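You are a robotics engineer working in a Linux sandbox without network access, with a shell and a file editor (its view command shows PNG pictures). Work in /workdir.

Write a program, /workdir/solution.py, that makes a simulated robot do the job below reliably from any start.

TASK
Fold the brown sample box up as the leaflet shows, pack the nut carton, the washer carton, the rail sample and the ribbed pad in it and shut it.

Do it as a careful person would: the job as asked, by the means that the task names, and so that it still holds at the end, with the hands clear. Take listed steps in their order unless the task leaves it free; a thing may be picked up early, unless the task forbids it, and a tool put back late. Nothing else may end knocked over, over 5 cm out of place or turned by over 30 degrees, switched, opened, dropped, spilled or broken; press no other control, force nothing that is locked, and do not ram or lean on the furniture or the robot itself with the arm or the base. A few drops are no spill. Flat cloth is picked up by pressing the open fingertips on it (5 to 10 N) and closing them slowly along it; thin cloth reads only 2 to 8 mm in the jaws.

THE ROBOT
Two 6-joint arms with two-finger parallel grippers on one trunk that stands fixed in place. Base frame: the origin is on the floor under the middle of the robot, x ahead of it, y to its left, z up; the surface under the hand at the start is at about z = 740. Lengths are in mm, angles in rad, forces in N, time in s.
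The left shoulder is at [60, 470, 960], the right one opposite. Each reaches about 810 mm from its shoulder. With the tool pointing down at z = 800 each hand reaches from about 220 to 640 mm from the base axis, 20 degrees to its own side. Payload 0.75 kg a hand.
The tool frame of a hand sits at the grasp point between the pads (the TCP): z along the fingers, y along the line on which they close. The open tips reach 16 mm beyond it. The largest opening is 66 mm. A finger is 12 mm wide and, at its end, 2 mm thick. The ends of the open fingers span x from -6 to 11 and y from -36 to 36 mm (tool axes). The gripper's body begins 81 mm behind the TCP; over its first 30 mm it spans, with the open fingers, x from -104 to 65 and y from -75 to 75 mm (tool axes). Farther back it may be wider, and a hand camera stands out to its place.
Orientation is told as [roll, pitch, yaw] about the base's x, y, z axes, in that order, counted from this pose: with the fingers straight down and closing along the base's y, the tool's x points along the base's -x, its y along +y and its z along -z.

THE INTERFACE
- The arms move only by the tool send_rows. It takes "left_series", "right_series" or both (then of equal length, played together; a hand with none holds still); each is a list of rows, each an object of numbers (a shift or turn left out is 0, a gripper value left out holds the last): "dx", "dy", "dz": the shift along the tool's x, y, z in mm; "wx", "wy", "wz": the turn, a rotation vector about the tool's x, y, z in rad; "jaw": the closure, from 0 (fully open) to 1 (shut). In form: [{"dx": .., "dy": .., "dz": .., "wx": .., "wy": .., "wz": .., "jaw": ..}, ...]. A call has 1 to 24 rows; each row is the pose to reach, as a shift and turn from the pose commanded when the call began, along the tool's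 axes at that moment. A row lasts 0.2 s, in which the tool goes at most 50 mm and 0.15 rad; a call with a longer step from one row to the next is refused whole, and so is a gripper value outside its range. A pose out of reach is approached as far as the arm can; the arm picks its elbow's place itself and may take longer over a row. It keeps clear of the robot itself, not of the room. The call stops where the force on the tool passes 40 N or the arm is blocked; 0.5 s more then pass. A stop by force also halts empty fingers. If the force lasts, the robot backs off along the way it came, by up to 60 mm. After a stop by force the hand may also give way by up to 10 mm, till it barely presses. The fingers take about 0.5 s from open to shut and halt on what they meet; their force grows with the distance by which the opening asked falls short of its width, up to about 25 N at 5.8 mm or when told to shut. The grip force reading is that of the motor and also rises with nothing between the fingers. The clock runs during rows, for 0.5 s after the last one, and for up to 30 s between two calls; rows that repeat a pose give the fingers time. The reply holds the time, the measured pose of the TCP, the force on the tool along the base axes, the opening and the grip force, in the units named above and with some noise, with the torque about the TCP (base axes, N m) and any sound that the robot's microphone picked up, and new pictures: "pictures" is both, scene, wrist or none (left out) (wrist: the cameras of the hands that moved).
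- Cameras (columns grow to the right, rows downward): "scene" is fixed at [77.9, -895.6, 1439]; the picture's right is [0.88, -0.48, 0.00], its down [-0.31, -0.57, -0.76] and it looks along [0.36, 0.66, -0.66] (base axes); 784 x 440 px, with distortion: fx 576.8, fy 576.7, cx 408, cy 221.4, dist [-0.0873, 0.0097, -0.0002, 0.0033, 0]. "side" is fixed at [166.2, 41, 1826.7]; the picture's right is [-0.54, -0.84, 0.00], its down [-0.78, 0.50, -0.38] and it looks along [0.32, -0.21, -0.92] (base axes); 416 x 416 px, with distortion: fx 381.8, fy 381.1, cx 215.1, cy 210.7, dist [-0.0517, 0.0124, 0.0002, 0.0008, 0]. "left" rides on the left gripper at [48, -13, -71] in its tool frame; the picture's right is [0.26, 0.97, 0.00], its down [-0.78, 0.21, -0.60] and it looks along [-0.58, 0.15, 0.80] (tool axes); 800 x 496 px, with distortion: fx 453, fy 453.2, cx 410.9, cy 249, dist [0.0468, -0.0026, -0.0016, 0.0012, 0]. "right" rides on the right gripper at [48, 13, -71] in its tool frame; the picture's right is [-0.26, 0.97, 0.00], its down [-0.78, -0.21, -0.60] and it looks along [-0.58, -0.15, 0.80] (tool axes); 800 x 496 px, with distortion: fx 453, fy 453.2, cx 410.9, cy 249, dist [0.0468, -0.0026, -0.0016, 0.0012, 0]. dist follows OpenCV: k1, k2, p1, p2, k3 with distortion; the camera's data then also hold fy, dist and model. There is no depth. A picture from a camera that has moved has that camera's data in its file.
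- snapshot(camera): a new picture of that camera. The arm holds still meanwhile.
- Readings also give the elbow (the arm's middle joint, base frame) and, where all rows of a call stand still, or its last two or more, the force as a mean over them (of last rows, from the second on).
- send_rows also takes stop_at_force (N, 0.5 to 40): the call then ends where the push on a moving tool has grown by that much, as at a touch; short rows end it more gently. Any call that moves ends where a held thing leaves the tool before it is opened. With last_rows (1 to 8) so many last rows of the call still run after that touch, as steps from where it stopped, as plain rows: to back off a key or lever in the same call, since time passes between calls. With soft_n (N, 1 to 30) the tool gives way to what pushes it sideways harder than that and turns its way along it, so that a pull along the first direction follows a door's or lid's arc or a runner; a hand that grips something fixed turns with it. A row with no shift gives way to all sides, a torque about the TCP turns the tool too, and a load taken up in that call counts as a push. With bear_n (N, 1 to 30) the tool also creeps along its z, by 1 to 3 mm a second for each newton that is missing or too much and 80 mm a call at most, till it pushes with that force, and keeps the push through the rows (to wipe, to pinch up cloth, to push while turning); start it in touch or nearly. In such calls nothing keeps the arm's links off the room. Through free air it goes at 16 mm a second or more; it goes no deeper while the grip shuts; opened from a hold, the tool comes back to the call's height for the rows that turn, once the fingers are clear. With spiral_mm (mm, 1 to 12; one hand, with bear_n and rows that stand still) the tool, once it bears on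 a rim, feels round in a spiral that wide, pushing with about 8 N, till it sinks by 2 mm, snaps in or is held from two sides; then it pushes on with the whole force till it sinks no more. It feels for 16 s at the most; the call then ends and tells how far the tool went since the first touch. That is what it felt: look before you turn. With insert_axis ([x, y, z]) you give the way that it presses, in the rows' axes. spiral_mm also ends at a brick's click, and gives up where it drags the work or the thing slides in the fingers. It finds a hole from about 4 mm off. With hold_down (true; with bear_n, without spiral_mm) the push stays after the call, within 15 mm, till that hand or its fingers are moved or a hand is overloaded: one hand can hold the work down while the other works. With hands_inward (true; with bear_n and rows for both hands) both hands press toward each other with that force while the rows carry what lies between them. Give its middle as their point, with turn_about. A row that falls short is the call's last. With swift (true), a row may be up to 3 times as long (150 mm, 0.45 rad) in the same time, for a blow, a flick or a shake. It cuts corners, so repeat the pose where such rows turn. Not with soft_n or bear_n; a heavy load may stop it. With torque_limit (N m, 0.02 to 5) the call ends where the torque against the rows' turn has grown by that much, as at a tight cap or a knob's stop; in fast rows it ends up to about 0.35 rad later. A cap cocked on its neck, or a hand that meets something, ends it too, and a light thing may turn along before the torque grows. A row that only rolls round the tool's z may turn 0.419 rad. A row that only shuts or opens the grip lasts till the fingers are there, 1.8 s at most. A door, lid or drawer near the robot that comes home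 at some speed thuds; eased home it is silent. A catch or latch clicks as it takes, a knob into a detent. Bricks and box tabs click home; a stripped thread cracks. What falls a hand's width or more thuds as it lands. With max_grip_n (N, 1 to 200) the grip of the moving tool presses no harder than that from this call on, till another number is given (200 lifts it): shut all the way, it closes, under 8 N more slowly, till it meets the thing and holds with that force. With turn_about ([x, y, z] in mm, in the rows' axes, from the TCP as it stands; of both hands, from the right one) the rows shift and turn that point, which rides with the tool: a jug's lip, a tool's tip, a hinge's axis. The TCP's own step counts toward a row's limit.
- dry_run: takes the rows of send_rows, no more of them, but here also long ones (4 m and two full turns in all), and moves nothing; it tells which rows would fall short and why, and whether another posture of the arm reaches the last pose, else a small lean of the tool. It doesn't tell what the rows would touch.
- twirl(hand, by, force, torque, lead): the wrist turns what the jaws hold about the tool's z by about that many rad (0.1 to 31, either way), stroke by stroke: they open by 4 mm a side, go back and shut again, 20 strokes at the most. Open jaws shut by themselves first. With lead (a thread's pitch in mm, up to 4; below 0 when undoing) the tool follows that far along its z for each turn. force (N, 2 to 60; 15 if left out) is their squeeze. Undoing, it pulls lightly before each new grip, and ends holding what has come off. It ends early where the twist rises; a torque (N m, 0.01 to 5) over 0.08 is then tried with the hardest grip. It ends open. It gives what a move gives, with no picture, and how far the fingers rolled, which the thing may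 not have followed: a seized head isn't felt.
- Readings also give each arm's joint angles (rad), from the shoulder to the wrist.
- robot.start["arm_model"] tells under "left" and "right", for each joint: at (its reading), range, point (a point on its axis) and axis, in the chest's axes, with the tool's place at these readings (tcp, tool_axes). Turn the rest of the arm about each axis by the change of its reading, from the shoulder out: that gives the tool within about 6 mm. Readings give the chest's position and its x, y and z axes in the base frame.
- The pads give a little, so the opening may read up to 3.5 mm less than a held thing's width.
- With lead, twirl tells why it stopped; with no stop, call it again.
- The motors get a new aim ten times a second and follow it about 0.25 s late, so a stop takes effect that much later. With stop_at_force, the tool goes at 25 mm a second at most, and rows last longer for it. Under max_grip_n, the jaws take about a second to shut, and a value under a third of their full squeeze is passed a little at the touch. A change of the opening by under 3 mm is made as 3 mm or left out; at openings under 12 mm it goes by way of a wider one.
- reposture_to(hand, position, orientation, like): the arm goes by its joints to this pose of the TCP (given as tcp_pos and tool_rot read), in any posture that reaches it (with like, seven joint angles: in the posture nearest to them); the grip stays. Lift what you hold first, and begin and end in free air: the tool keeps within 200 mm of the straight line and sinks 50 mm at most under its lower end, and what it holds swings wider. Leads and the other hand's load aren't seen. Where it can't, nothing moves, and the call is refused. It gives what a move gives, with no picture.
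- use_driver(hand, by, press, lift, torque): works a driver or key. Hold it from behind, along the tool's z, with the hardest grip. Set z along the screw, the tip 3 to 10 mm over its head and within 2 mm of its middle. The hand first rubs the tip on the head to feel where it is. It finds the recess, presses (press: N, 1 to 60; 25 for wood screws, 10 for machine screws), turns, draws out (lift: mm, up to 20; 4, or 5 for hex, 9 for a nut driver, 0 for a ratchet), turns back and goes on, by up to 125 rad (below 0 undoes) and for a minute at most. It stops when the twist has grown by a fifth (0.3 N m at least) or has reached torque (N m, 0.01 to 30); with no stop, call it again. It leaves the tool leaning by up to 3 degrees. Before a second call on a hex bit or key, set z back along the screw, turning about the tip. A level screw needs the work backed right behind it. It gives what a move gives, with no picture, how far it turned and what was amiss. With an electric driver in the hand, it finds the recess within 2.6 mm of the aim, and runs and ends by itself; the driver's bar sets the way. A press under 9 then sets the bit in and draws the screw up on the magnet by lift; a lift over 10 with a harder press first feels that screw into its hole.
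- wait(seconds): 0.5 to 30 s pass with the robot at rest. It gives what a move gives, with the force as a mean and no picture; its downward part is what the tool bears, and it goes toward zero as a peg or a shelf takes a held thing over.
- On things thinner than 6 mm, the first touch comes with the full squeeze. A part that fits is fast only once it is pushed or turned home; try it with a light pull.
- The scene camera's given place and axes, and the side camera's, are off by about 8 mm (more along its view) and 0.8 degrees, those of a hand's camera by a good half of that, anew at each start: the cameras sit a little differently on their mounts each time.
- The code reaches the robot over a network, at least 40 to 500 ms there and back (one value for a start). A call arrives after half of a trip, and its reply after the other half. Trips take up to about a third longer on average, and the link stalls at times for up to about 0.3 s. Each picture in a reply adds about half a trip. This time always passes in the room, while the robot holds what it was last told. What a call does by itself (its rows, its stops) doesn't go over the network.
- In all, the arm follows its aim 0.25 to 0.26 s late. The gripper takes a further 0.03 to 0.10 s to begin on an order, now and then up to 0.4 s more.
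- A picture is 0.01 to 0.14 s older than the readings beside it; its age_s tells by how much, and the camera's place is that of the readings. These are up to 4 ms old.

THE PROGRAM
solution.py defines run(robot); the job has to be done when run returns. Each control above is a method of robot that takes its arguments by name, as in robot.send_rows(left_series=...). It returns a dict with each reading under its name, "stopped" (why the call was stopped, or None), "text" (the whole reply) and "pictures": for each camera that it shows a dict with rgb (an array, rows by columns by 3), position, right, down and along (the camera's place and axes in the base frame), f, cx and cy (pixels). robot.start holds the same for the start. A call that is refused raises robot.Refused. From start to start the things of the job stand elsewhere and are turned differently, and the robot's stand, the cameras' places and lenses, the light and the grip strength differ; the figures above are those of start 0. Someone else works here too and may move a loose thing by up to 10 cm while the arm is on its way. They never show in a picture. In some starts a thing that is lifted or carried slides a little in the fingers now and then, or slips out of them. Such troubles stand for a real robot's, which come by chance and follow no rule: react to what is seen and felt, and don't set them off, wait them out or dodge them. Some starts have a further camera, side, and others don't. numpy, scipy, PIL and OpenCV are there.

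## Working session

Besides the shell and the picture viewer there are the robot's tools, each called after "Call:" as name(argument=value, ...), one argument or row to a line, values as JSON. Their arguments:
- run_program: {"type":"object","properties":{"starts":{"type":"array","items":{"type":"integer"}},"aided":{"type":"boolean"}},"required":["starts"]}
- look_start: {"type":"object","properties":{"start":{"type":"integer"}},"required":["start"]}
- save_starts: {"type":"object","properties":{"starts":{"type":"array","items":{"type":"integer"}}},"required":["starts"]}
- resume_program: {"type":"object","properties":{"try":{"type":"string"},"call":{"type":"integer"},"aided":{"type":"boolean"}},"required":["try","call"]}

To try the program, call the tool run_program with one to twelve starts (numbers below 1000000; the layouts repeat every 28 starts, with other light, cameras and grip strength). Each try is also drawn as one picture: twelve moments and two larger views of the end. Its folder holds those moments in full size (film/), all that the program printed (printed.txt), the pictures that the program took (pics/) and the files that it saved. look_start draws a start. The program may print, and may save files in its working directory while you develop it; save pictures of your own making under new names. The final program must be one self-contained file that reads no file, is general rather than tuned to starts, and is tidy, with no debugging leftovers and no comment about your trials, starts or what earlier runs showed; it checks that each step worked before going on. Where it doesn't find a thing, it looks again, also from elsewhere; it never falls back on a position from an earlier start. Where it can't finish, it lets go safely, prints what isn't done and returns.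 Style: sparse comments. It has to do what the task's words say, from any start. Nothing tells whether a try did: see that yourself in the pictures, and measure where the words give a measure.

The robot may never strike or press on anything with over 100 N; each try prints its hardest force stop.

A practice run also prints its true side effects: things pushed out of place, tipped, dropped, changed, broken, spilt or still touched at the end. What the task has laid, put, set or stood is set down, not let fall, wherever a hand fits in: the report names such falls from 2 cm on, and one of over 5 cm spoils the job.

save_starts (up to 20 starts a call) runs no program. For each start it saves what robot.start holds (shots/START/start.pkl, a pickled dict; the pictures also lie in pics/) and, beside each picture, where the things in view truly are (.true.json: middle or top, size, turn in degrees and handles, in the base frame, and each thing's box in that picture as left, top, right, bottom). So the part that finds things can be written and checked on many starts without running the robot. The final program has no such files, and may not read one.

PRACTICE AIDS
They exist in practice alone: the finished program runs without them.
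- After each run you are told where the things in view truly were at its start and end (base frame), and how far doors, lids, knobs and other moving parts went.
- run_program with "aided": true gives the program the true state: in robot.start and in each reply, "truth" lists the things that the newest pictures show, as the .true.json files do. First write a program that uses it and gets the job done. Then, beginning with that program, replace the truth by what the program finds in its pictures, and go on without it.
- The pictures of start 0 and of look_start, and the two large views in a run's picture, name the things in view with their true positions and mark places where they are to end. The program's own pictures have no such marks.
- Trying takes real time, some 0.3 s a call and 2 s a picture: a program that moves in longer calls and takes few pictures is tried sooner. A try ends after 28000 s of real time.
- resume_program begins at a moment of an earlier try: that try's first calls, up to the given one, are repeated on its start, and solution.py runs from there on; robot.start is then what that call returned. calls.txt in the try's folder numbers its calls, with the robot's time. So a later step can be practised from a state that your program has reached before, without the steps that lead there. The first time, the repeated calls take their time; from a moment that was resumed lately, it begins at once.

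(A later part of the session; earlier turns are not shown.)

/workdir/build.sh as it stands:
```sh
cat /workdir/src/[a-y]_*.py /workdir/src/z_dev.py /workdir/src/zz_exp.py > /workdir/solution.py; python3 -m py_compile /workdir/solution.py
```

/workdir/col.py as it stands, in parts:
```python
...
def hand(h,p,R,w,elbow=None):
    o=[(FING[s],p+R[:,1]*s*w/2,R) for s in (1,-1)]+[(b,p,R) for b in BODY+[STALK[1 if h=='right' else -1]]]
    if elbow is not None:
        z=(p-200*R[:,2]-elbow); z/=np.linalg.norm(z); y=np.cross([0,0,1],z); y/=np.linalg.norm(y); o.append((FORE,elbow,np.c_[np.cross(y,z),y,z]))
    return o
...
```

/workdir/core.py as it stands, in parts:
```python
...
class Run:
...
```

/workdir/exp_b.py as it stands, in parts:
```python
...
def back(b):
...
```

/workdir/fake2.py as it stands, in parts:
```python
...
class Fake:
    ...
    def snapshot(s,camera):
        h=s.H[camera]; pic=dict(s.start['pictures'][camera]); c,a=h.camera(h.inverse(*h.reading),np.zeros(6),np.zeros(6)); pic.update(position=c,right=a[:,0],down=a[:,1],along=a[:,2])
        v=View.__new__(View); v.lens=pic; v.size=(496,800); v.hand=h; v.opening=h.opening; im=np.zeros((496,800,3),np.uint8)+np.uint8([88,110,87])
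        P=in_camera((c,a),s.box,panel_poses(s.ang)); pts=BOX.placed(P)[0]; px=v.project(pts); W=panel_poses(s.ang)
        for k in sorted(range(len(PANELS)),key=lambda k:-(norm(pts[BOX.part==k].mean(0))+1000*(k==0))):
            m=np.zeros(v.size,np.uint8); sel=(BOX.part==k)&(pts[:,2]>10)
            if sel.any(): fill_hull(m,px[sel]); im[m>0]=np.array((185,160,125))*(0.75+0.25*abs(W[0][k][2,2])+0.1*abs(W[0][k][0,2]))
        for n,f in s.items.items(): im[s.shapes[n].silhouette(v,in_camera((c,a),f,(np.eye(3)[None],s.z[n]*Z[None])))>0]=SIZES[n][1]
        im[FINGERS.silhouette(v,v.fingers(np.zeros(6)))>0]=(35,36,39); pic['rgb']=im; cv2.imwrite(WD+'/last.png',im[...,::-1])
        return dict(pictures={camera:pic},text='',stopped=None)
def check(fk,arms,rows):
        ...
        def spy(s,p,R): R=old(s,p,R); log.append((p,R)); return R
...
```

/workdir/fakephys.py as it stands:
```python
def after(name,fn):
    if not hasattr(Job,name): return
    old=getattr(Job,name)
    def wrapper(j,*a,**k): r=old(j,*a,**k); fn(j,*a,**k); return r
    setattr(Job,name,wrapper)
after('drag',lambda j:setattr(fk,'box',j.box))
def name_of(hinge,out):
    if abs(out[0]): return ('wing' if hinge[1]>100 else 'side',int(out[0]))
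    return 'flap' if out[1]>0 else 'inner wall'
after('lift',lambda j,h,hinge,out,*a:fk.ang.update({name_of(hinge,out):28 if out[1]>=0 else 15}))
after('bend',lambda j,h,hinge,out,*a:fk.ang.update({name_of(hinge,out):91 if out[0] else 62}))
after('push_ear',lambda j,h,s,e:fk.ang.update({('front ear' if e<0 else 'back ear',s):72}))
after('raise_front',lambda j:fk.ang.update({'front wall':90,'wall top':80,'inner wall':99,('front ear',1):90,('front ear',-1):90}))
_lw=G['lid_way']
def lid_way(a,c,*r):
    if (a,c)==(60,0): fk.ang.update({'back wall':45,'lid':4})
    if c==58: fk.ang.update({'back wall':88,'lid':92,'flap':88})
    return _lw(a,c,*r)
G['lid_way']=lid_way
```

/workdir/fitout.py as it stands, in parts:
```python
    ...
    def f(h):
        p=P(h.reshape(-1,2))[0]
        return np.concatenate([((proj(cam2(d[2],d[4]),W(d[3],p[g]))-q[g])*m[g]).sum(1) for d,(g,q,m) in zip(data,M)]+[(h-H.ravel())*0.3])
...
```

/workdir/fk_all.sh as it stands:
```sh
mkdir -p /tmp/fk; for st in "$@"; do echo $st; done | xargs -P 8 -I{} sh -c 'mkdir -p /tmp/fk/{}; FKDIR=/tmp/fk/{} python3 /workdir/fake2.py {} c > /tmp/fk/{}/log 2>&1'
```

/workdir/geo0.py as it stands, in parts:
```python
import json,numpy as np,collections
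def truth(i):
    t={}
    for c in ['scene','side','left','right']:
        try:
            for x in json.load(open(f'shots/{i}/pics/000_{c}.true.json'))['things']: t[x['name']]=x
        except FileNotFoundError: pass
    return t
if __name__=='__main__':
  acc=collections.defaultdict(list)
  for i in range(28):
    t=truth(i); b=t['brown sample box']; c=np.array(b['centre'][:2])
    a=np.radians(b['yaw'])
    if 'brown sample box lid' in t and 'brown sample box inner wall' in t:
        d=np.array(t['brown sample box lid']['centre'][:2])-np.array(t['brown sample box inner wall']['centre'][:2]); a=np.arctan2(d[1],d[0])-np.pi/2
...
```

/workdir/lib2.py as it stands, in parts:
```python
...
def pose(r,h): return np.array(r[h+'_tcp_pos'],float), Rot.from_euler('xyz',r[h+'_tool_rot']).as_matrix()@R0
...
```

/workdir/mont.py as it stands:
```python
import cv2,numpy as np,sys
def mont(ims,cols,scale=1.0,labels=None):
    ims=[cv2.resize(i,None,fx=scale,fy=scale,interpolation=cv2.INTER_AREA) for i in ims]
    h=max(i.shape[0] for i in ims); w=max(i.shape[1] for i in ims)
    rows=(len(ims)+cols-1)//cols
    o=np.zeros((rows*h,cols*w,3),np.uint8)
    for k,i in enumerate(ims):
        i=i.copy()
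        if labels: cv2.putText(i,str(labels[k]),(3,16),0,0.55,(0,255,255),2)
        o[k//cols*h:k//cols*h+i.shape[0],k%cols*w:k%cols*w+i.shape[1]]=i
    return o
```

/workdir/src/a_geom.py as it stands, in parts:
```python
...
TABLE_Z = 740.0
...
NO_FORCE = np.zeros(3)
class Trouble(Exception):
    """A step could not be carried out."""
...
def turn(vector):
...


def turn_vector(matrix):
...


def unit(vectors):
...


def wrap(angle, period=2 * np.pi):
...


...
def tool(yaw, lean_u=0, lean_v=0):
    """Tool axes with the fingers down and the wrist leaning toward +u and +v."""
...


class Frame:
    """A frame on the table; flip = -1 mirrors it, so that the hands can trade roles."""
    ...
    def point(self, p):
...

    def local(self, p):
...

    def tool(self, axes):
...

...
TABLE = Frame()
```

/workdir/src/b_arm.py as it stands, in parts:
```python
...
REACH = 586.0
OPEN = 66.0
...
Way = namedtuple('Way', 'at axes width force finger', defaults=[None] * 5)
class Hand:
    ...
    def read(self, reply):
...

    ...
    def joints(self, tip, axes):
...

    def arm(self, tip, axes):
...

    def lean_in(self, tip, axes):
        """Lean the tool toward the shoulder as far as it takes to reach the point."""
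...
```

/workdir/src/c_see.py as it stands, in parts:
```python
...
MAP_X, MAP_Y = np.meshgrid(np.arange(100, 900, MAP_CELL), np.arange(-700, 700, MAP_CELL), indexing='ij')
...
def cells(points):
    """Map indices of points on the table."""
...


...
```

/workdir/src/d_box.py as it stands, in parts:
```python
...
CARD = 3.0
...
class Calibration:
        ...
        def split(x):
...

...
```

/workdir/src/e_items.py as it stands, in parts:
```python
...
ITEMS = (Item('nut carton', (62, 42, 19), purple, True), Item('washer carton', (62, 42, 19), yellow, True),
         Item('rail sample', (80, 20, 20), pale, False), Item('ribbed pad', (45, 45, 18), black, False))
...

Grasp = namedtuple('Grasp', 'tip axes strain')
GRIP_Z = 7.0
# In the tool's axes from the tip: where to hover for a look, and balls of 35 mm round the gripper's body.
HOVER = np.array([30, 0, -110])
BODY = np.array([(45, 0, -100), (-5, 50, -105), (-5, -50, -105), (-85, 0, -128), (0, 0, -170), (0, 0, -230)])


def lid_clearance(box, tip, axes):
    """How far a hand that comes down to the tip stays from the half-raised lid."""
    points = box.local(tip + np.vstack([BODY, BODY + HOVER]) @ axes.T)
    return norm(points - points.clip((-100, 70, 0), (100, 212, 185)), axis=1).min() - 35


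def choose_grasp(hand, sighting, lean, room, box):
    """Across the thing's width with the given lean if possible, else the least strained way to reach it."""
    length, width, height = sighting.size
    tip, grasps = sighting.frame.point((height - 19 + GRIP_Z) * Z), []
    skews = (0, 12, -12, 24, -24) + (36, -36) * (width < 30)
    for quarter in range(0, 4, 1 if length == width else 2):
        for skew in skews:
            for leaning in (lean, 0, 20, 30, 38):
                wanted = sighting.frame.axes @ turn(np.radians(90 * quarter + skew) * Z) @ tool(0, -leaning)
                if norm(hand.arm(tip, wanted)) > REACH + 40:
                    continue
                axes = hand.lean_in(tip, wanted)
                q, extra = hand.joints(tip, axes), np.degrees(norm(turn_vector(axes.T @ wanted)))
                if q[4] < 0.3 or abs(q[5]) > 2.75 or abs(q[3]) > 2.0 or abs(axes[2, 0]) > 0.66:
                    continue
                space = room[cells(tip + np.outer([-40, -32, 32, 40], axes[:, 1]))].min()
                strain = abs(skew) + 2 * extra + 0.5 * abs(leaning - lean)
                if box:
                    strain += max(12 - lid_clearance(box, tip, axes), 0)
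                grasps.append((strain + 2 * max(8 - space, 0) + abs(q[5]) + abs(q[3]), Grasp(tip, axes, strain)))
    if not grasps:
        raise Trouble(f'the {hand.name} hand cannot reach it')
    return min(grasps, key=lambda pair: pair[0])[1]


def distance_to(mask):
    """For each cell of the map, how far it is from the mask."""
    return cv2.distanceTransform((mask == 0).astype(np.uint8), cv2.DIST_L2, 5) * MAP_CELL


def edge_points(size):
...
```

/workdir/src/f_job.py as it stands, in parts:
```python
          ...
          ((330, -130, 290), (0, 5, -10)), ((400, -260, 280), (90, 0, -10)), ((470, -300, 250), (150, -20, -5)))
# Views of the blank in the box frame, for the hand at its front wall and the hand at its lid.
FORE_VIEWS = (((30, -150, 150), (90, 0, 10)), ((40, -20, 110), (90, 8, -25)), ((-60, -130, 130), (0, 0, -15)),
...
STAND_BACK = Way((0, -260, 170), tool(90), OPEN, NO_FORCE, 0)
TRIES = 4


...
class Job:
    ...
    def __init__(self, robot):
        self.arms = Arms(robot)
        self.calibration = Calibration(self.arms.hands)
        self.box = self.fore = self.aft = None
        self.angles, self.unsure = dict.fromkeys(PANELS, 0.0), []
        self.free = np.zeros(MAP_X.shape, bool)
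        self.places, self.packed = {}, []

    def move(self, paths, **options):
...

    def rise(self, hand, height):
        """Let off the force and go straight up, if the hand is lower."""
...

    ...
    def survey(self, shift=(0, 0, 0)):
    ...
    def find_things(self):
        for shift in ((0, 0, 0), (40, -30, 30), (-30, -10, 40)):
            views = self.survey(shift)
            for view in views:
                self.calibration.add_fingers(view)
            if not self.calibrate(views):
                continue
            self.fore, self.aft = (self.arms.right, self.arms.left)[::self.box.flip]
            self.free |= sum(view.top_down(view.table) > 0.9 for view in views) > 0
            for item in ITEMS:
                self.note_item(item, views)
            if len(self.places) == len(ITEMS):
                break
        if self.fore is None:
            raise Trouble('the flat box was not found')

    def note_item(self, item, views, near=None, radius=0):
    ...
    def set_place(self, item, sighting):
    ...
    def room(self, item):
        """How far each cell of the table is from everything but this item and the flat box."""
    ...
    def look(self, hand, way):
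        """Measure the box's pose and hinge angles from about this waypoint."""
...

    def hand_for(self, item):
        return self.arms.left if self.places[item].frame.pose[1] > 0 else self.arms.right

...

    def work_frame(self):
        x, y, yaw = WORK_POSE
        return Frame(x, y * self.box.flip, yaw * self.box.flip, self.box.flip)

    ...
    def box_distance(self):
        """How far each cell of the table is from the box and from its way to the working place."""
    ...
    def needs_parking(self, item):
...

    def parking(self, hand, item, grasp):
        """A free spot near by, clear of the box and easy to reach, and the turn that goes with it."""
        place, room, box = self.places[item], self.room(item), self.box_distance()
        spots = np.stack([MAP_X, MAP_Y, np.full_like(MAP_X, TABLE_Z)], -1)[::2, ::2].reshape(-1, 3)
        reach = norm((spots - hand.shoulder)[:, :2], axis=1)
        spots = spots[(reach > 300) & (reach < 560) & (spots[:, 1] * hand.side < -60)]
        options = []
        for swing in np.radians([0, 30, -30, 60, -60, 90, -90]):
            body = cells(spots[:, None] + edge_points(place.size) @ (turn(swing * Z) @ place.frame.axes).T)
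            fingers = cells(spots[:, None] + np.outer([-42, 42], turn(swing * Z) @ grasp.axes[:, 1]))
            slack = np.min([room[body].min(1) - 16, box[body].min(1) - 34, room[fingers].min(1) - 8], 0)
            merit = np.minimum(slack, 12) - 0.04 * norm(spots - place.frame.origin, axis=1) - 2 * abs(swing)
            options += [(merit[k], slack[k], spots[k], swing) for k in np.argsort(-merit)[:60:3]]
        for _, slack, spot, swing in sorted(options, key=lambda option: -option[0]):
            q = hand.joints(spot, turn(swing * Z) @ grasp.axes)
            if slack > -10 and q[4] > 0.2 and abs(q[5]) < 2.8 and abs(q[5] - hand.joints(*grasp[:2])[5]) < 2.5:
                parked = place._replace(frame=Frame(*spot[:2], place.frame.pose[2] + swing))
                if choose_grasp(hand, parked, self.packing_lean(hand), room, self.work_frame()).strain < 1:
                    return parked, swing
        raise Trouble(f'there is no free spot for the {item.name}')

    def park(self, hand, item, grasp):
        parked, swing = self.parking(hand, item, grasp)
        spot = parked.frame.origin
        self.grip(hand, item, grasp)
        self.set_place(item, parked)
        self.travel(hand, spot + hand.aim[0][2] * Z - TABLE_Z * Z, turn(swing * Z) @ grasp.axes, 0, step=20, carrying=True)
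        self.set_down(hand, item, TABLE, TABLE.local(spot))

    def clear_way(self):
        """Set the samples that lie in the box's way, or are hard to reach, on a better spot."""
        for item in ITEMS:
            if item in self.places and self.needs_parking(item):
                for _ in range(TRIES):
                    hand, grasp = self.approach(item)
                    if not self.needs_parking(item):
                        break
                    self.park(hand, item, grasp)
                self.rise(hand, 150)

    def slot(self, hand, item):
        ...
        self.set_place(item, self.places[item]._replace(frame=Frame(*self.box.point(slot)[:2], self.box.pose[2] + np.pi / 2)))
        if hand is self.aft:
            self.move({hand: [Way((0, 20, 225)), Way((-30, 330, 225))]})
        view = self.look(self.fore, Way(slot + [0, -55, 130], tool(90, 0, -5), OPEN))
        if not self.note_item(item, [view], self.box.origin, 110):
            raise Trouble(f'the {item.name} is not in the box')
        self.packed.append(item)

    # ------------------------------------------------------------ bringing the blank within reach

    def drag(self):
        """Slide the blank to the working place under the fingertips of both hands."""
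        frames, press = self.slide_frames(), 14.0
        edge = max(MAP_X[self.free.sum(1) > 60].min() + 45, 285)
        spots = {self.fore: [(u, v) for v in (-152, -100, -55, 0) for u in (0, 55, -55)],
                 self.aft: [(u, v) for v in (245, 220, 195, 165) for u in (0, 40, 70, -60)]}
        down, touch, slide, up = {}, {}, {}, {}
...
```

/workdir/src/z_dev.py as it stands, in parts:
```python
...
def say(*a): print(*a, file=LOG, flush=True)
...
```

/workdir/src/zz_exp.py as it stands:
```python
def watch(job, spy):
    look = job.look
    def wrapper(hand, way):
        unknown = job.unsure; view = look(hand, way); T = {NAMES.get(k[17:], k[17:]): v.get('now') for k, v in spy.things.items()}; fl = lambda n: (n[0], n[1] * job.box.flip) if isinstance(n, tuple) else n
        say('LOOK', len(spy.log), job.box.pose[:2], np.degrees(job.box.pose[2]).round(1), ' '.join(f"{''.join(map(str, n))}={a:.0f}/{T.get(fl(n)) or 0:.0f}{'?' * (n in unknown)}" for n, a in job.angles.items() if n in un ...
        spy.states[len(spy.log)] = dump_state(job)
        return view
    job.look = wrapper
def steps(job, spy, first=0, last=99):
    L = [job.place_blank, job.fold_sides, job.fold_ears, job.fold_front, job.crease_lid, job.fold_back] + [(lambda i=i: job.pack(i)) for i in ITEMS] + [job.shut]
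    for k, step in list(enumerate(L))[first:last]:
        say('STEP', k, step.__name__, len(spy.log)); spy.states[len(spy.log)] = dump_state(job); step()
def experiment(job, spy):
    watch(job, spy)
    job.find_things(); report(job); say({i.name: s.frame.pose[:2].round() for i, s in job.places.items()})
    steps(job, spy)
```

View /workdir/start0/pics/000_scene.png

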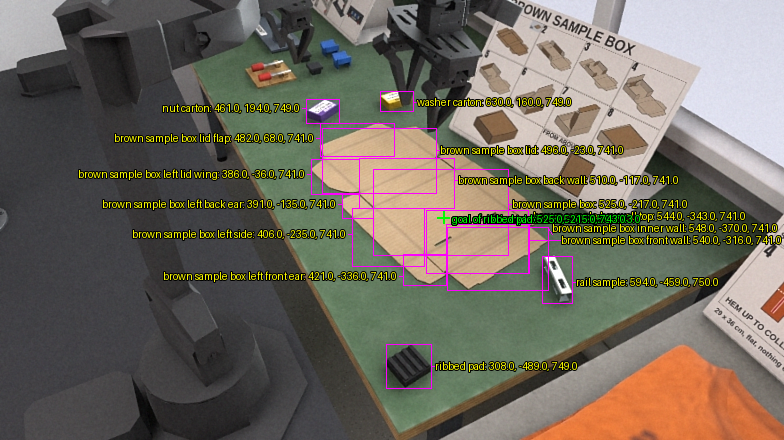

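```bash
cd /workdir && cp -r src src_bak1 && python3 - <<'EOF'
import re
e=open('src/e_items.py').read()
a=e.index("Grasp = namedtuple"); b=e.index("def distance_to(mask)")
e=e[:a]+'''Grasp = namedtuple('Grasp', 'tip axes strain')
GRIP_Z = 7.0
# In the tool's axes from the tip: where to hover for two looks, and balls of 35 mm round the gripper's body.
HOVER, CLOSE_BY = np.array([(30, 0, -110), (18, 0, -48)])
BODY = np.array([(45, 0, -100), (-5, 50, -105), (-5, -50, -105), (-85, 0, -128), (0, 0, -170), (0, 0, -230)])
PLATFORM = (-500, -900, -500), (180, 900, 93)
RAISED_LID = (-100, 70, 0), (100, 212, 185)


def clearance(tip, axes, frame, block):
    """How far the body of a hand that comes down to the tip stays from a block."""
    points = frame.local(tip + np.vstack([BODY, BODY + HOVER]) @ axes.T)
    return norm(points - points.clip(*block), axis=1).min() - 35


def choose_grasp(hand, sighting, lean, room, box):
    """Across the thing's width with the given lean if possible, else the least strained way to reach it."""
    length, width, height = sighting.size
    tip, grasps = sighting.frame.point(grip_point(sighting)), []
    for quarter in range(0, 4, 1 if length == width else 2):
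        for skew in (0, 12, -12, 24, -24):
            for leaning in (lean, 0, 20, 30, 38):
                wanted = sighting.frame.axes @ turn(np.radians(90 * quarter + skew) * Z) @ tool(0, -leaning)
                if norm(hand.arm(tip, wanted)) > REACH + 40:
                    continue
                axes = hand.lean_in(tip, wanted)
                q, extra = hand.joints(tip, axes), np.degrees(norm(turn_vector(axes.T @ wanted)))
                if q[4] < 0.3 or abs(q[5]) > 2.75 or abs(q[3]) > 2.0 or abs(axes[2, 0]) > 0.66:
                    continue
                space = room[cells(tip + np.outer([-40, -32, 32, 40], axes[:, 1]))].min()
                strain = abs(skew) + 2 * extra + 0.5 * abs(leaning - lean)
                strain += 2 * max(5 - clearance(tip, axes, TABLE, PLATFORM), 0)
                if box:
                    strain += max(12 - clearance(tip, axes, box, RAISED_LID), 0)
                grasps.append((strain + 2 * max(8 - space, 0) + abs(q[5]) + abs(q[3]), Grasp(tip, axes, strain)))
    if not grasps:
        raise Trouble(f'the {hand.name} hand cannot reach it')
    return min(grasps, key=lambda pair: pair[0])[1]


def grip_point(sighting):
    return (sighting.size[2] - 19 + GRIP_Z) * Z


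'''+e[b:]
open('src/e_items.py','w').write(e)
EOF
grep -n "skews" src_bak1/e_items.py; for i in 6 13 15 17 20 11; do echo "== $i"; grep -E "approach|search" /tmp/fk/$i/out.txt | tail -n 5 | cut -c1-150; done
```

```text
92:    skews = (0, 12, -12, 24, -24) + (36, -36) * (width < 30)
94:        for skew in skews:
== 6
#72 approach:973 t=80.9 r [ 320. -339.   46.] lag [0. 0. 0.] w66.0
    hand, grasp = self.approach(item)
  File "solution.py", line 978, in approach
    raise Trouble(f'the {item.name} could not be approached')
x.Trouble: the rail sample could not be approached
== 13
#285 approach:973 t=619.1 l [418. 401.  45.] lag [-0.  0. -0.] w66.0
    hand, grasp = self.approach(item)
  File "solution.py", line 978, in approach
    raise Trouble(f'the {item.name} could not be approached')
x.Trouble: the nut carton could not be approached
== 15
#60 approach:973 t=65.1 l [423. 257.  45.] lag [-0.  0. -0.] w66.0
    hand, grasp = self.approach(item)
  File "solution.py", line 978, in approach
    raise Trouble(f'the {item.name} could not be approached')
x.Trouble: the nut carton could not be approached
== 17
#61 approach:962 t=109.0 l [316. 402. 102.] lag [-0. -0. -0.] w66.0
    hand, grasp = self.approach(item)
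  File "solution.py", line 978, in approach
    raise Trouble(f'the {item.name} could not be approached')
x.Trouble: the nut carton could not be approached
== 20
#59 approach:973 t=64.6 l [682. 334.  33.] lag [-0.  0. -0.] w66.0
    hand, grasp = self.approach(item)
  File "solution.py", line 978, in approach
    raise Trouble(f'the {item.name} could not be approached')
x.Trouble: the nut carton could not be approached
== 11
#127 approach:973 t=163.2 r [ 719. -356.   33.] lag [-0. -0. -0.] w66.0
    hand, grasp = self.approach(item)
  File "solution.py", line 978, in approach
    raise Trouble(f'the {item.name} could not be approached')
x.Trouble: the ribbed pad could not be approached
```

```bash
cd /workdir && python3 - <<'EOF'
e=open('src/f_job.py').read()
a=e.index("    def hand_for(self, item):"); b=e.index("    def work_frame(self):")
e=e[:a]+'''    def in_box(self, item):
        return self.angles['front wall'] > 45 and (abs(self.box.local(self.places[item].frame.origin)) < (95, 76, 1)).all()

    def hand_for(self, item):
        if self.in_box(item):
            return self.fore
        return self.arms.left if self.places[item].frame.pose[1] > 0 else self.arms.right

    def packing_lean(self, hand):
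        return 20 if hand is self.aft else 5

    def grasp_for(self, item, lid_up):
        hand = self.hand_for(item)
        return choose_grasp(hand, self.places[item], self.packing_lean(hand), self.room(item), lid_up and self.work_frame())

    def travel(self, hand, at, axes, height, **options):
        """Go to a point given in the base frame, at no less than that height, and over the lid if it is in the way."""
        here, there = TABLE.local(hand.aim[0]), TABLE.local(at)
        height = max(here[2], there[2], height)
        if self.angles['back wall'] > 10:
            track = self.box.local(TABLE.point(np.linspace(here, there, 20)))
            if (abs(track[:, :2] - (0, 165)) < (190, 95)).all(1).any() and norm((there - here)[:2]) > 60:
                height = max(height, OVER_LID)
        ways = [Way((*here[:2], height), finger=0), Way((*there[:2], height), axes), Way(there)]
        self.arms.move(TABLE, {hand: ways}, **options)

    def make_way(self, hand):
        """Take the other hand out of this one's way to the box."""
        other = hand.mate
        if self.angles['back wall'] > 10 and norm(self.box.local(other.aim[0])[:2]) < 250:
            way = STAND_BACK if other is self.fore else AFT_STAND_BACK
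            self.travel(other, self.box.point(way.at), self.box.tool(way.axes), 120)

    def search(self, item):
        """Look for an item that is not where it was: from above that place first, then all over the table."""
        if item in self.places:
            hand, near = self.hand_for(item), self.places[item].frame.origin
            outward = unit((near - hand.shoulder) * [1, 1, 0])
            self.make_way(hand)
            for swing in (0, 0.9):
                facing = turn((np.arctan2(outward[1], outward[0]) + swing * hand.side) * Z)
                self.travel(hand, near - 110 * facing[:, 0] + 250 * Z, facing @ tool(0), 250, hold=1)
                if self.note_item(item, [self.arms.view(hand)], near, 220):
                    return
        if not any(self.note_item(item, self.survey(shift)) for shift in SURVEY_SHIFTS):
            raise Trouble(f'the {item.name} was not found')

    def approach(self, item):
        """Come down over the item till two looks agree on where it lies; gives the hand and the grasp."""
        if item not in self.places:
            self.search(item)
        for _ in range(2 * TRIES):
            hand, grasp = self.hand_for(item), self.grasp_for(item, self.angles['back wall'] > 10)
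            self.make_way(hand)
            self.arms.move(TABLE, {hand: [Way(width=OPEN)]})
            self.travel(hand, grasp.tip + grasp.axes @ HOVER, grasp.axes, 90, hold=1)
            grasp = self.follow(hand, item, grasp, 20)
            if grasp:
                self.arms.move(TABLE, {hand: [Way(TABLE.local(grasp.tip + grasp.axes @ CLOSE_BY), grasp.axes)]},
                               step=15, hold=1)
                grasp = self.follow(hand, item, grasp, 8)
            if grasp:
                return hand, grasp
        raise Trouble(f'the {item.name} could not be approached')

    def follow(self, hand, item, grasp, tolerance):
        """Look at the item again and shift the grasp with it; None if it lies farther off than that."""
        before = self.places[item]
        if not self.note_item(item, [self.arms.view(hand)], before.frame.origin, 130):
            self.search(item)
            return None
        change = before.frame.gap(self.places[item].frame)
        swing = wrap(change[2], np.pi / 2 if before.size[0] == before.size[1] else np.pi)
        if norm(change[:2]) > tolerance or abs(swing) > tolerance / 45 or before.size != self.places[item].size:
            return None
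        tip = grasp.tip + [*change[:2], 0]
        return Grasp(tip, hand.lean_in(tip, turn(swing * Z) @ grasp.axes), grasp.strain)

    def grip(self, hand, item, grasp):
        place = self.places[item]
        at, width = TABLE.local(grasp.tip) + CARD * Z * self.in_box(item), place.size[1]
        opening = min(width + 12, OPEN) if self.in_box(item) else OPEN
        self.arms.move(TABLE, {hand: [Way(at + 22 * Z, width=opening), Way(at)]}, step=6, hold=1)
        self.arms.move(TABLE, {hand: [Way(width=width - 9)]}, hold=4)
        tip, axes = hand.tip()
        self.held = Held(hand, item, place, axes.T @ ((grasp.tip - tip) * [1, 1, 0]) * [1, 0, 1])
        self.check_held()
        self.arms.move(TABLE, {hand: [Way(at + 38 * Z)]}, step=10, carrying=True)
        self.check_held()

    def holding(self):
        return self.held and -5 < self.held.hand.opening - self.held.origin.size[1] < 16

    def check_held(self):
        if not self.holding():
            raise Trouble(f'the {self.held.item.name} is not in the fingers')

    def set_down(self, target, floor=0.0):
        """Lower the held item till it rests at the target, let go and draw back."""
        hand, item, _, offset = self.held
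        at = TABLE.local(target.frame.point(grip_point(target) + floor * Z) - hand.aim[1] @ offset)
        self.arms.move(TABLE, {hand: [Way(at + 26 * Z)]}, step=12, hold=1, carrying=True)
        self.check_held()
        at = at - (hand.tip()[0] - hand.aim[0]) * [1, 1, 0]
        self.arms.move(TABLE, {hand: [Way(at + 22 * Z), Way(at + 10 * Z)]}, step=6, carrying=True)
        self.arms.move(TABLE, {hand: [Way(at), Way(force=-2 * Z)]}, step=4, hold=1)
        self.arms.move(TABLE, {hand: [Way(width=min(hand.opening + 10, OPEN))]}, hold=3)
        self.held = None
        self.set_place(item, target)
        self.arms.move(TABLE, {hand: [Way(at + 25 * Z, force=NO_FORCE), Way(at + 70 * Z)]}, step=10)

    def carry(self, target, axes, floor=0.0):
        hand = self.held.hand
        height = 88 if floor or self.in_box(self.held.item) else 45
        self.travel(hand, target.frame.point(height * Z), axes, height, step=25, carrying=True)
        self.set_down(target, floor)

'''+e[b:]
a=e.index("    def parking(self"); b=e.index("    # ------------------------------------------------------------ bringing the blank")
e=e[:a]+'''    def parking(self, hand, item, grasp):
        """A free spot near by, clear of the box and easy to reach, and the tool's axes there."""
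        place, room, box = self.places[item], self.room(item), self.box_distance()
        spots = np.stack([MAP_X, MAP_Y, np.full_like(MAP_X, TABLE_Z)], -1)[::2, ::2].reshape(-1, 3)
        reach = norm((spots - hand.shoulder)[:, :2], axis=1)
        spots = spots[(reach > 300) & (reach < 560) & (spots[:, 1] * hand.side < -60) & (spots[:, 0] > 290)]
        options = []
        for swing in np.radians([0, 30, -30, 60, -60, 90, -90]):
            body = cells(spots[:, None] + edge_points(place.size) @ (turn(swing * Z) @ place.frame.axes).T)
            fingers = cells(spots[:, None] + np.outer([-42, 42], turn(swing * Z) @ grasp.axes[:, 1]))
            slack = np.min([room[body].min(1) - 16, box[body].min(1) - 34, room[fingers].min(1) - 8], 0)
            merit = np.minimum(slack, 12) - 0.04 * norm(spots - place.frame.origin, axis=1) - 2 * abs(swing)
            options += [(merit[k], spots[k], swing) for k in np.argsort(-merit)[:240:6] if slack[k] > -10]
        for _, spot, swing in sorted(options, key=lambda option: -option[0]):
            axes = turn(swing * Z) @ grasp.axes
            q, parked = hand.joints(spot, axes), place._replace(frame=Frame(*spot[:2], place.frame.pose[2] + swing))
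            if (q[4] > 0.2 and abs(q[5]) < 2.8 and abs(q[5] - hand.joints(*grasp[:2])[5]) < 2.5
                    and clearance(spot, axes, TABLE, PLATFORM) > 10
                    and choose_grasp(hand, parked, self.packing_lean(hand), room, self.work_frame()).strain < 1):
                return parked, axes
        raise Trouble(f'there is no free spot for the {item.name}')

    def park(self, hand, item, grasp):
        parked, axes = self.parking(hand, item, grasp)
        self.grip(hand, item, grasp)
        self.carry(parked, axes)

    def clear_way(self):
        """Set the samples that lie in the box's way, or are hard to reach, on a better spot."""
        for item in ITEMS:
            if item in self.places and self.needs_parking(item):
                for _ in range(TRIES):
                    hand, grasp = self.approach(item)
                    if not self.needs_parking(item):
                        break
                    self.park(hand, item, grasp)
                self.rise(hand, 150)

    def gap_in_box(self, item, spots, half):
        """How far a rectangle with these half sides keeps from the packed items, for each spot in the box."""
        gaps = [np.full(len(spots), 99.0)]
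        for other in self.packed:
            if other != item:
                points = self.box.local(self.places[other].frame.point(edge_points(self.places[other].size)))
                gaps.append((abs(spots[:, None] - points[:, :2]) - half).max(2).min(1))
        return np.min(gaps, 0)

    def slot(self, item):
        """The item's own place in the box, shifted as far as the packed items ask."""
        size, (u, v) = self.places[item].size, SLOTS[item.name]
        half = np.array([size[1], size[0]]) / 2
        spots = np.mgrid[-66:67:2.0, -66:67:2.0].reshape(2, -1).T + INSIDE_MIDDLE
        rim = (INSIDE_HALF - half - abs(spots - INSIDE_MIDDLE)).min(1)
        gap = np.minimum(self.gap_in_box(item, spots, half), self.gap_in_box(item, spots, (half[0] + 8, 8)) + 4)
        merit = np.minimum(np.minimum(gap, 10), rim + 10) - 0.1 * norm(spots - INSIDE_MIDDLE - (u, v * self.box.flip), axis=1)
        place = self.box.point((*spots[merit.argmax()], 0))
        return self.places[item]._replace(frame=Frame(*place[:2], self.box.pose[2] + np.pi / 2))

    def lies_well(self, item):
        """Whether the item lies in the box, clear of the others and of the lid's wings and flap."""
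        place = self.places[item]
        points = self.box.local(place.frame.point(edge_points(place.size)))[:, :2]
        inner = [self.places[other].frame.local(self.box.point(np.pad(points, ((0, 0), (0, 1)))))
                 for other in self.packed]
        overlaps = [(np.divide(self.places[other].size[:2], 2) - abs(p[:, :2])).min(1).max()
                    for other, p in zip(self.packed, inner)]
        return (abs(points - INSIDE_MIDDLE) < INSIDE_HALF + (13, 7)).all() and max(overlaps, default=0) < 2

    def put_in(self, item):
        for _ in range(TRIES):
            hand, grasp = self.approach(item)
            if grasp.strain <= 5 or self.in_box(item):
                break
            self.park(hand, item, grasp)
        else:
            raise Trouble(f'the {item.name} cannot be gripped squarely')
        target, sign = self.slot(item), 1 if hand is self.aft else -1
        self.grip(hand, item, grasp)
        self.carry(target, self.box.tool(tool(-90 * sign, 0, sign * self.packing_lean(hand))), CARD)

    def pack(self, item):
        for _ in range(TRIES):
            if item not in self.places or not self.in_box(item):
                self.put_in(item)
            self.make_way(self.fore)
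            self.rise(self.fore, 120)
            spot = self.box.local(self.places[item].frame.origin)
            view = self.look(self.fore, Way(spot + [0, -55, 130], tool(90, 0, -5), OPEN))
            if not self.note_item(item, [view], self.box.origin, 130):
                self.search(item)
            elif self.lies_well(item):
                self.packed.append(item)
                return
            else:
                self.put_in(item)
        raise Trouble(f'the {item.name} does not lie well in the box')

'''+e[b:]
e=e.replace("TRIES = 4\n",'''AFT_STAND_BACK = Way((-30, 330, 225), tool(-90, 0, 20))
OVER_LID = 225.0
# The part of the floor that the fingers reach and the lid's wings and flap leave free, and each item's place in it.
INSIDE_MIDDLE, INSIDE_HALF = np.array([(0, 4.5), (67, 60.5)])
SLOTS = {'nut carton': (46, 28), 'washer carton': (-46, 28), 'rail sample': (0, 18), 'ribbed pad': (-43, -37)}
TRIES = 4
Held = namedtuple('Held', 'hand item origin offset')
''')
e=e.replace("# Views of the blank in the box frame","SURVEY_SHIFTS = (0, 0, 0), (40, -30, 30), (-30, -10, 40)\n# Views of the blank in the box frame")
e=e.replace("for shift in ((0, 0, 0), (40, -30, 30), (-30, -10, 40)):","for shift in SURVEY_SHIFTS:")
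e=e.replace("self.places, self.packed = {}, []","self.places, self.packed, self.held = {}, [], None")
open('src/f_job.py','w').write(e)
EOF
sh build.sh; sh fk_all.sh 13 15; for i in 13 15; do tail -n 12 /tmp/fk/$i/log | cut -c1-200; done
```

```text
                                                                                                                        ~~~~~~~~^^^
  File "solution.py", line 1170, in pack
    self.put_in(item)
    ~~~~~~~~~~~^^^^^^
  File "solution.py", line 1146, in put_in
    hand, grasp = self.approach(item)
                  ~~~~~~~~~~~~~^^^^^^
  File "solution.py", line 1005, in approach
    raise Trouble(f'the {item.name} could not be approached')
x.Trouble: the rail sample could not be approached

 time 719.0999999999997
LOOK 301 [400.4 -46.4] -7.9 back wall=46/0?
STEP 6 <lambda> 301
LOOK 321 [400.4 -45.2] -8.0 
STEP 7 <lambda> 321
LOOK 341 [400.3 -45.5] -8.0 
STEP 8 <lambda> 341
LOOK 358 [400.  -45.3] -8.0 
STEP 9 <lambda> 358
LOOK 375 [399.8 -46.2] -8.0 
STEP 10 shut 375
LOOK 377 [400.3 -46.2] -7.9 
LOOK 400 [400.4 -46.3] -8.0 lid=92/0? time 860.4999999999997
```

```bash
cd /workdir && python3 - <<'EOF'
e=open('src/zz_exp.py').read()
e=e.replace("    job.look = wrapper\n","""    job.look = wrapper
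    note = job.note_item
    def noted(item, views, *a):
        ok = note(item, views, *a); t = spy.things.get(item.name, {}); s = job.places.get(item)
        if len(views) == 1 or not ok: say('SEE', len(spy.log), item.name, ok and f"{s.frame.pose[:2]} {np.degrees(s.frame.pose[2]):.0f} {s.size} {s.score:.2f}", t.get('centre'), t.get('yaw'))
        return ok
    job.note_item = noted
""")
open('src/zz_exp.py','w').write(e)
EOF
sh build.sh; sh fk_all.sh 13; grep -E "^SEE|approach" /tmp/fk/13/out.txt | tail -n 22 | cut -c1-150; cp /tmp/fk/13/last.png v/m.png
```

```text
#313 approach:1000 t=700.3 r [396. -53.  43.] lag [-0. -0. -0.] w66.0
SEE 314 rail sample [399.5 -26.7] 81 (80, 20, 20) 2.66 None None
#315 approach:996 t=701.2 r [396. -53.  43.] lag [-0. -0. -0.] w66.0
SEE 317 rail sample [401.5 -14. ] 82 (80, 20, 20) 2.95 None None
#318 approach:1000 t=705.0 r [396. -53.  43.] lag [-0. -0. -0.] w66.0
SEE 319 rail sample [399.5 -26.7] 81 (80, 20, 20) 2.65 None None
#320 approach:996 t=705.9 r [396. -53.  43.] lag [-0. -0. -0.] w66.0
SEE 322 rail sample [401.5 -14. ] 82 (80, 20, 20) 2.95 None None
#323 approach:1000 t=709.7 r [396. -53.  43.] lag [-0. -0. -0.] w66.0
SEE 324 rail sample [399.5 -26.7] 81 (80, 20, 20) 2.65 None None
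#325 approach:996 t=710.6 r [396. -53.  43.] lag [-0. -0. -0.] w66.0
SEE 327 rail sample [401.5 -14. ] 82 (80, 20, 20) 2.95 None None
#328 approach:1000 t=714.4 r [396. -53.  43.] lag [-0. -0. -0.] w66.0
SEE 329 rail sample [399.5 -26.7] 81 (80, 20, 20) 2.65 None None
#330 approach:996 t=715.3 r [396. -53.  43.] lag [-0. -0. -0.] w66.0
SEE 332 rail sample [401.5 -14. ] 82 (80, 20, 20) 2.95 None None
#333 approach:1000 t=719.1 r [396. -53.  43.] lag [-0. -0. -0.] w66.0
SEE 334 rail sample [399.5 -26.8] 81 (80, 20, 20) 2.65 None None
    hand, grasp = self.approach(item)
  File "solution.py", line 1005, in approach
    raise Trouble(f'the {item.name} could not be approached')
x.Trouble: the rail sample could not be approached
```

View /workdir/v/m.png

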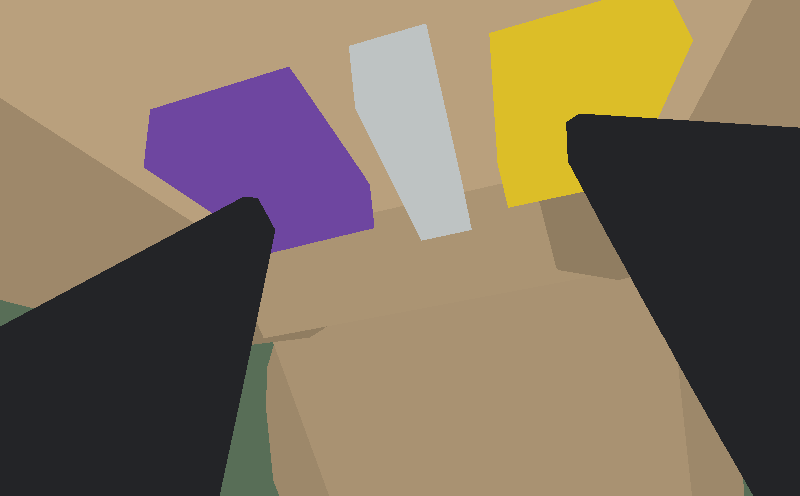

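```bash
cd /workdir && python3 - <<'EOF'
e=open('fake2.py').read()
e=e.replace("        return dict(pictures={camera:pic},text='',stopped=None)","        return dict(pictures={camera:pic},text='',stopped=None,truth=[dict(name=n,centre=[round(float(x),1) for x in (*f.origin[:2],s.z[n])],yaw=round(float(np.degrees(f.pose[2])))) for n,f in s.items.items()])")
open('fake2.py','w').write(e)
EOF
sh fk_all.sh 13; grep -E "^SEE" /tmp/fk/13/out.txt | head -n 22 | cut -c1-150
```

```text
SEE 245 nut carton [442.3 422.5] 41 (62, 42, 19) 2.95 [444.0, 424.0, 0.0] 42
SEE 247 nut carton [436.5 417.6] 41 (62, 42, 19) 2.88 [444.0, 424.0, 0.0] 42
SEE 261 nut carton [447.  -26.5] 84 (62, 42, 19) 2.93 [449.1, -26.3, 0.0] -96
SEE 265 washer carton [602.1 364.9] 149 (62, 42, 19) 2.89 [607.0, 364.0, 0.0] 149
SEE 267 washer carton [601.9 365. ] 149 (62, 42, 19) 2.92 [607.0, 364.0, 0.0] 149
SEE 281 washer carton [355.8  -7.1] 81 (62, 42, 19) 2.99 [357.8, -6.9, 0.0] 82
SEE 284 rail sample [ 480.1 -285.4] 42 (80, 20, 20) 2.92 [484.0, -284.0, 0.0] 42
SEE 286 rail sample [ 474.3 -290.3] 42 (80, 20, 20) 2.71 [484.0, -284.0, 0.0] 42
SEE 298 rail sample [401.9 -12.9] 82 (80, 20, 20) 2.97 [403.6, -12.9, 0.2] 82
SEE 301 rail sample [398.3 -34.4] 81 (80, 20, 20) 2.78 [403.6, -12.9, 0.2] 82
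SEE 304 rail sample [401.4 -14. ] 82 (80, 20, 20) 2.97 [403.6, -12.9, 0.2] 82
SEE 307 rail sample [401.3 -14.7] 82 (80, 20, 20) 2.96 [403.6, -12.9, 0.2] 82
SEE 309 rail sample [398.1 -33.6] 81 (80, 20, 20) 2.62 [403.6, -12.9, 0.2] 82
SEE 312 rail sample [401.5 -14. ] 82 (80, 20, 20) 2.97 [403.6, -12.9, 0.2] 82
SEE 314 rail sample [399.5 -26.7] 81 (80, 20, 20) 2.66 [403.6, -12.9, 0.2] 82
SEE 317 rail sample [401.5 -14. ] 82 (80, 20, 20) 2.95 [403.6, -12.9, 0.2] 82
SEE 319 rail sample [399.5 -26.7] 81 (80, 20, 20) 2.65 [403.6, -12.9, 0.2] 82
SEE 322 rail sample [401.5 -14. ] 82 (80, 20, 20) 2.95 [403.6, -12.9, 0.2] 82
SEE 324 rail sample [399.5 -26.7] 81 (80, 20, 20) 2.65 [403.6, -12.9, 0.2] 82
SEE 327 rail sample [401.5 -14. ] 82 (80, 20, 20) 2.95 [403.6, -12.9, 0.2] 82
SEE 329 rail sample [399.5 -26.7] 81 (80, 20, 20) 2.65 [403.6, -12.9, 0.2] 82
SEE 332 rail sample [401.5 -14. ] 82 (80, 20, 20) 2.95 [403.6, -12.9, 0.2] 82
```

```bash
cd /workdir && cat t5.py; echo ------; cat t6.py; echo -----; cat t7.py; echo ----; cat t8.py; ls runs | tail -12
```

```text
from core import *
for pre in sys.argv[1:]:
    r=Run(pre); res={i.name:[] for i in ITEMS}; t=time.time()
    for m in r.meta[:20]:
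        v=r.view(m,True)
        for it in ITEMS:
            s=sight_item(v,it); T=r.meta[-1]['things'][it.name] if it.name not in m['things'] else m['things'][it.name]
            if s: d=s.frame.pose[:2]-T['centre'][:2]; res[it.name].append(f"{m['n']}:({d[0]:.0f},{d[1]:.0f},{wrap(np.degrees(s.frame.pose[2])-T['yaw'],90 if it.size[0]==45 else 180):.0f}) {s.score:.2f}")
    print(pre,round(time.time()-t,1))
    for k,x in res.items(): print('  ',k[:4],' '.join(x))
------
from core import *
import core
ims=[]
for a in sys.argv[1:]:
    pre,n,k=a.split(':'); r=Run(pre); v=r.view(int(n),True); it=ITEMS[int(k)]; s=sight_item(v,it); im=np.asarray(v.lens['rgb'])[...,::-1].copy(); o=im.copy()
    o[v.table]=(0,140,0); o[v.card]=(0,120,220); o[pale(v)]=(255,255,255); o[it.colour(v)]=(255,0,255)
    c,ax=v.camera(); f=s.frame if s else Frame(*v.m['things'][it.name]['centre'][:2],np.radians(v.m['things'][it.name]['yaw'])); q=v.project((f.point(prism(outline(it.size),it.size[2]))-c)@ax)
    for x in (im,o): cv2.polylines(x,[q[1::2].round().astype(np.int32)],True,(0,0,255) if s else (255,0,0))
    m=q.mean(0).astype(int); R=int(np.ptp(q,axis=0).max()*.8)+5
    ims+=[cv2.resize(cv2.getRectSubPix(x,(2*R,2*R),tuple(map(float,m))),(220,220))[::-1,::-1] for x in (im,o)]
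    x,y=q[1::2].mean(0).astype(int); sl=np.s_[max(y-8,0):y+8,max(x-8,0):x+8]; print(a,s and round(s.score,2),[np.median(z[sl]).round(2) for z in (v.red,v.blue,v.light)])
cv2.imwrite('v/m.png',mont(ims,8))
-----
# overlay of the true/estimated box model on logged views: t7.py run:n ...
from core import *
NAMES = {'left side': ('side', -1), 'right side': ('side', 1), 'left front ear': ('front ear', -1), 'right front ear': ('front ear', 1),
         'left back ear': ('back ear', -1), 'right back ear': ('back ear', 1), 'left lid wing': ('wing', -1), 'right lid wing': ('wing', 1), 'lid flap': 'flap'}
def true_angles(m):
    fl=m['box'][3]; A=dict.fromkeys(PANELS,0.)
    for k,v in m['things'].items():
        if 'now' in v and k.startswith('brown'):
            n=NAMES.get(k[17:],k[17:]); A[(n[0],n[1]*fl) if isinstance(n,tuple) else n]=v['now']
    return A
def draw(v,frame,ang,im,c=(0,0,255)):
    p=BOX.placed(in_camera(v.camera(),frame,panel_poses(ang)))[0]; px=v.project(p[p[:,2]>20])
    for x,y in px: cv2.circle(im,(int(799-x),int(495-y)),1,c,-1)
    return im
if __name__=='__main__':
    ims=[]
    for a in sys.argv[1:]:
        r,n,*o=a.split(':'); R=Run(r); v=R.view(int(n)); im=bgr(v).copy()
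        if o: draw(v,Frame(*v.m['box']),true_angles(v.m),im)
        ims.append(cv2.resize(im,(600,372),interpolation=cv2.INTER_AREA))
    while len(ims)%2: ims.append(ims[0]*0)
    cv2.imwrite('v/m.png',np.vstack([np.hstack(ims[i:i+2]) for i in range(0,len(ims),2)]))
----
# re-run locate_box on logged views with the true prior for the rest: t8.py run [n ...]
from t7 import *
R=Run(sys.argv[1]); import re
L={int(l.split()[1]):l for l in open(R.d+'/out.txt') if l.startswith('LOOK')}
key={''.join(map(str,n)):n for n in PANELS}
for m in R.meta:
    if m['n'] not in L or (sys.argv[2:] and str(m['n']) not in sys.argv[2:]): continue
    v=R.view(m); T=true_angles(m); un=[key[k.strip()] for k in re.findall(r'([a-z ]+-?1?)=-?\d+/-?\d+\?',L[m['n']])]
    if un and un[0][0]=='side' and T[un[0]]>60: un=[un[0],('front ear',un[0][1]),('back ear',un[0][1])]
    A={k:(0 if k in un or abs(a)<3 else a) for k,a in T.items()}; t=time.time()
    s=locate_box(v,Frame(*m['box']),A,un)
    print(m['n'],s and [f"{n}:{s[1][n]:.0f}/{T[n]:.0f}" for n in un],s and Frame(*m['box']).gap(s[0])*[1,1,57],round(time.time()-t,1))
041_start24
042_start24
044_start23
044_start29
045_start23
045_start29
046_start29
046_start3
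047_start3
048_start3
049_start3
050_start3
```

```bash
cd /workdir && cat core.py; python3 - <<'EOF'
from core import *
for pre in ('046_start29','046_start3','047_start3','049_start3','045_start23','045_start29'):
    try:
        r=Run(pre); print(pre,[(m['n'],m['by'].split(':')[0]) for m in r.meta if m['by'].split(':')[0] in('approach','search')])
    except Exception as e: print(pre,e)
EOF
```

```text
import glob,json,pickle,sys,time,os
exec(''.join(open(f).read() for f in sorted(glob.glob('/workdir/src/[a-y]_*.py'))))
from mont import mont
np.set_printoptions(precision=2,suppress=True,linewidth=200)
def loadpic(path):
    c=json.load(open(path[:-4]+'.json')); c['rgb']=cv2.imread(path)[:,:,::-1].copy(); return c
class Dummy:
    def __init__(s,st): s.start=pickle.load(open(f'/workdir/shots/{st}/start.pkl','rb'))
def classes(v):
    im=v.rgb[...,::-1].astype(np.uint8).copy(); o=im.copy()
    o[v.table]=(0,160,0); o[v.card]=(0,120,220); o[~v.clear]=o[~v.clear]//2+np.array([90,0,0],np.uint8)
    return o[::-1,::-1]
class Run:
    def __init__(s,pre):
        s.d=sorted(glob.glob(f'/workdir/runs/{pre}*'))[-1]; s.st=int(s.d.split('start')[1]); D=pickle.load(open(s.d+'/log.pkl','rb')); s.log,s.meta,s.final=D['log'],D['views'],D['final']
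        s.arms=Arms(Dummy(s.st if os.path.exists(f'/workdir/shots/{s.st}') else 0))
    def view(s,m,final=False):
        if isinstance(m,int): m=[x for x in s.meta if x['n']==m][0]
        h=getattr(s.arms,m['hand']); h.opening=m['opening']; h.green=m['green']; h.offsets,h.mount_error=s.final[h.name] if final else (m['offsets'],m['mount_error'])
        v=View(h,loadpic([f for f in sorted(glob.glob(s.d+'/pics/*.png'),key=lambda f:int(os.path.basename(f).split('_')[0])) if '/000_' not in f][[x['n'] for x in s.meta].index(m['n'])])); v.m=m; return v
def bgr(v,g=.8): return (255*(np.asarray(v.lens['rgb'])[::-1,::-1,::-1]/255)**g).astype(np.uint8)
046_start29 [(24, 'approach'), (26, 'approach'), (29, 'approach'), (32, 'approach'), (34, 'approach'), (39, 'approach'), (41, 'approach'), (44, 'approach'), (46, 'approach'), (57, 'approach'), (60, 'approach'), (62, 'approach')]
046_start3 []
047_start3 []
049_start3 [(257, 'approach'), (259, 'approach'), (276, 'approach'), (278, 'approach'), (295, 'approach'), (297, 'approach'), (310, 'approach'), (312, 'approach')]
045_start23 []
045_start29 []
```

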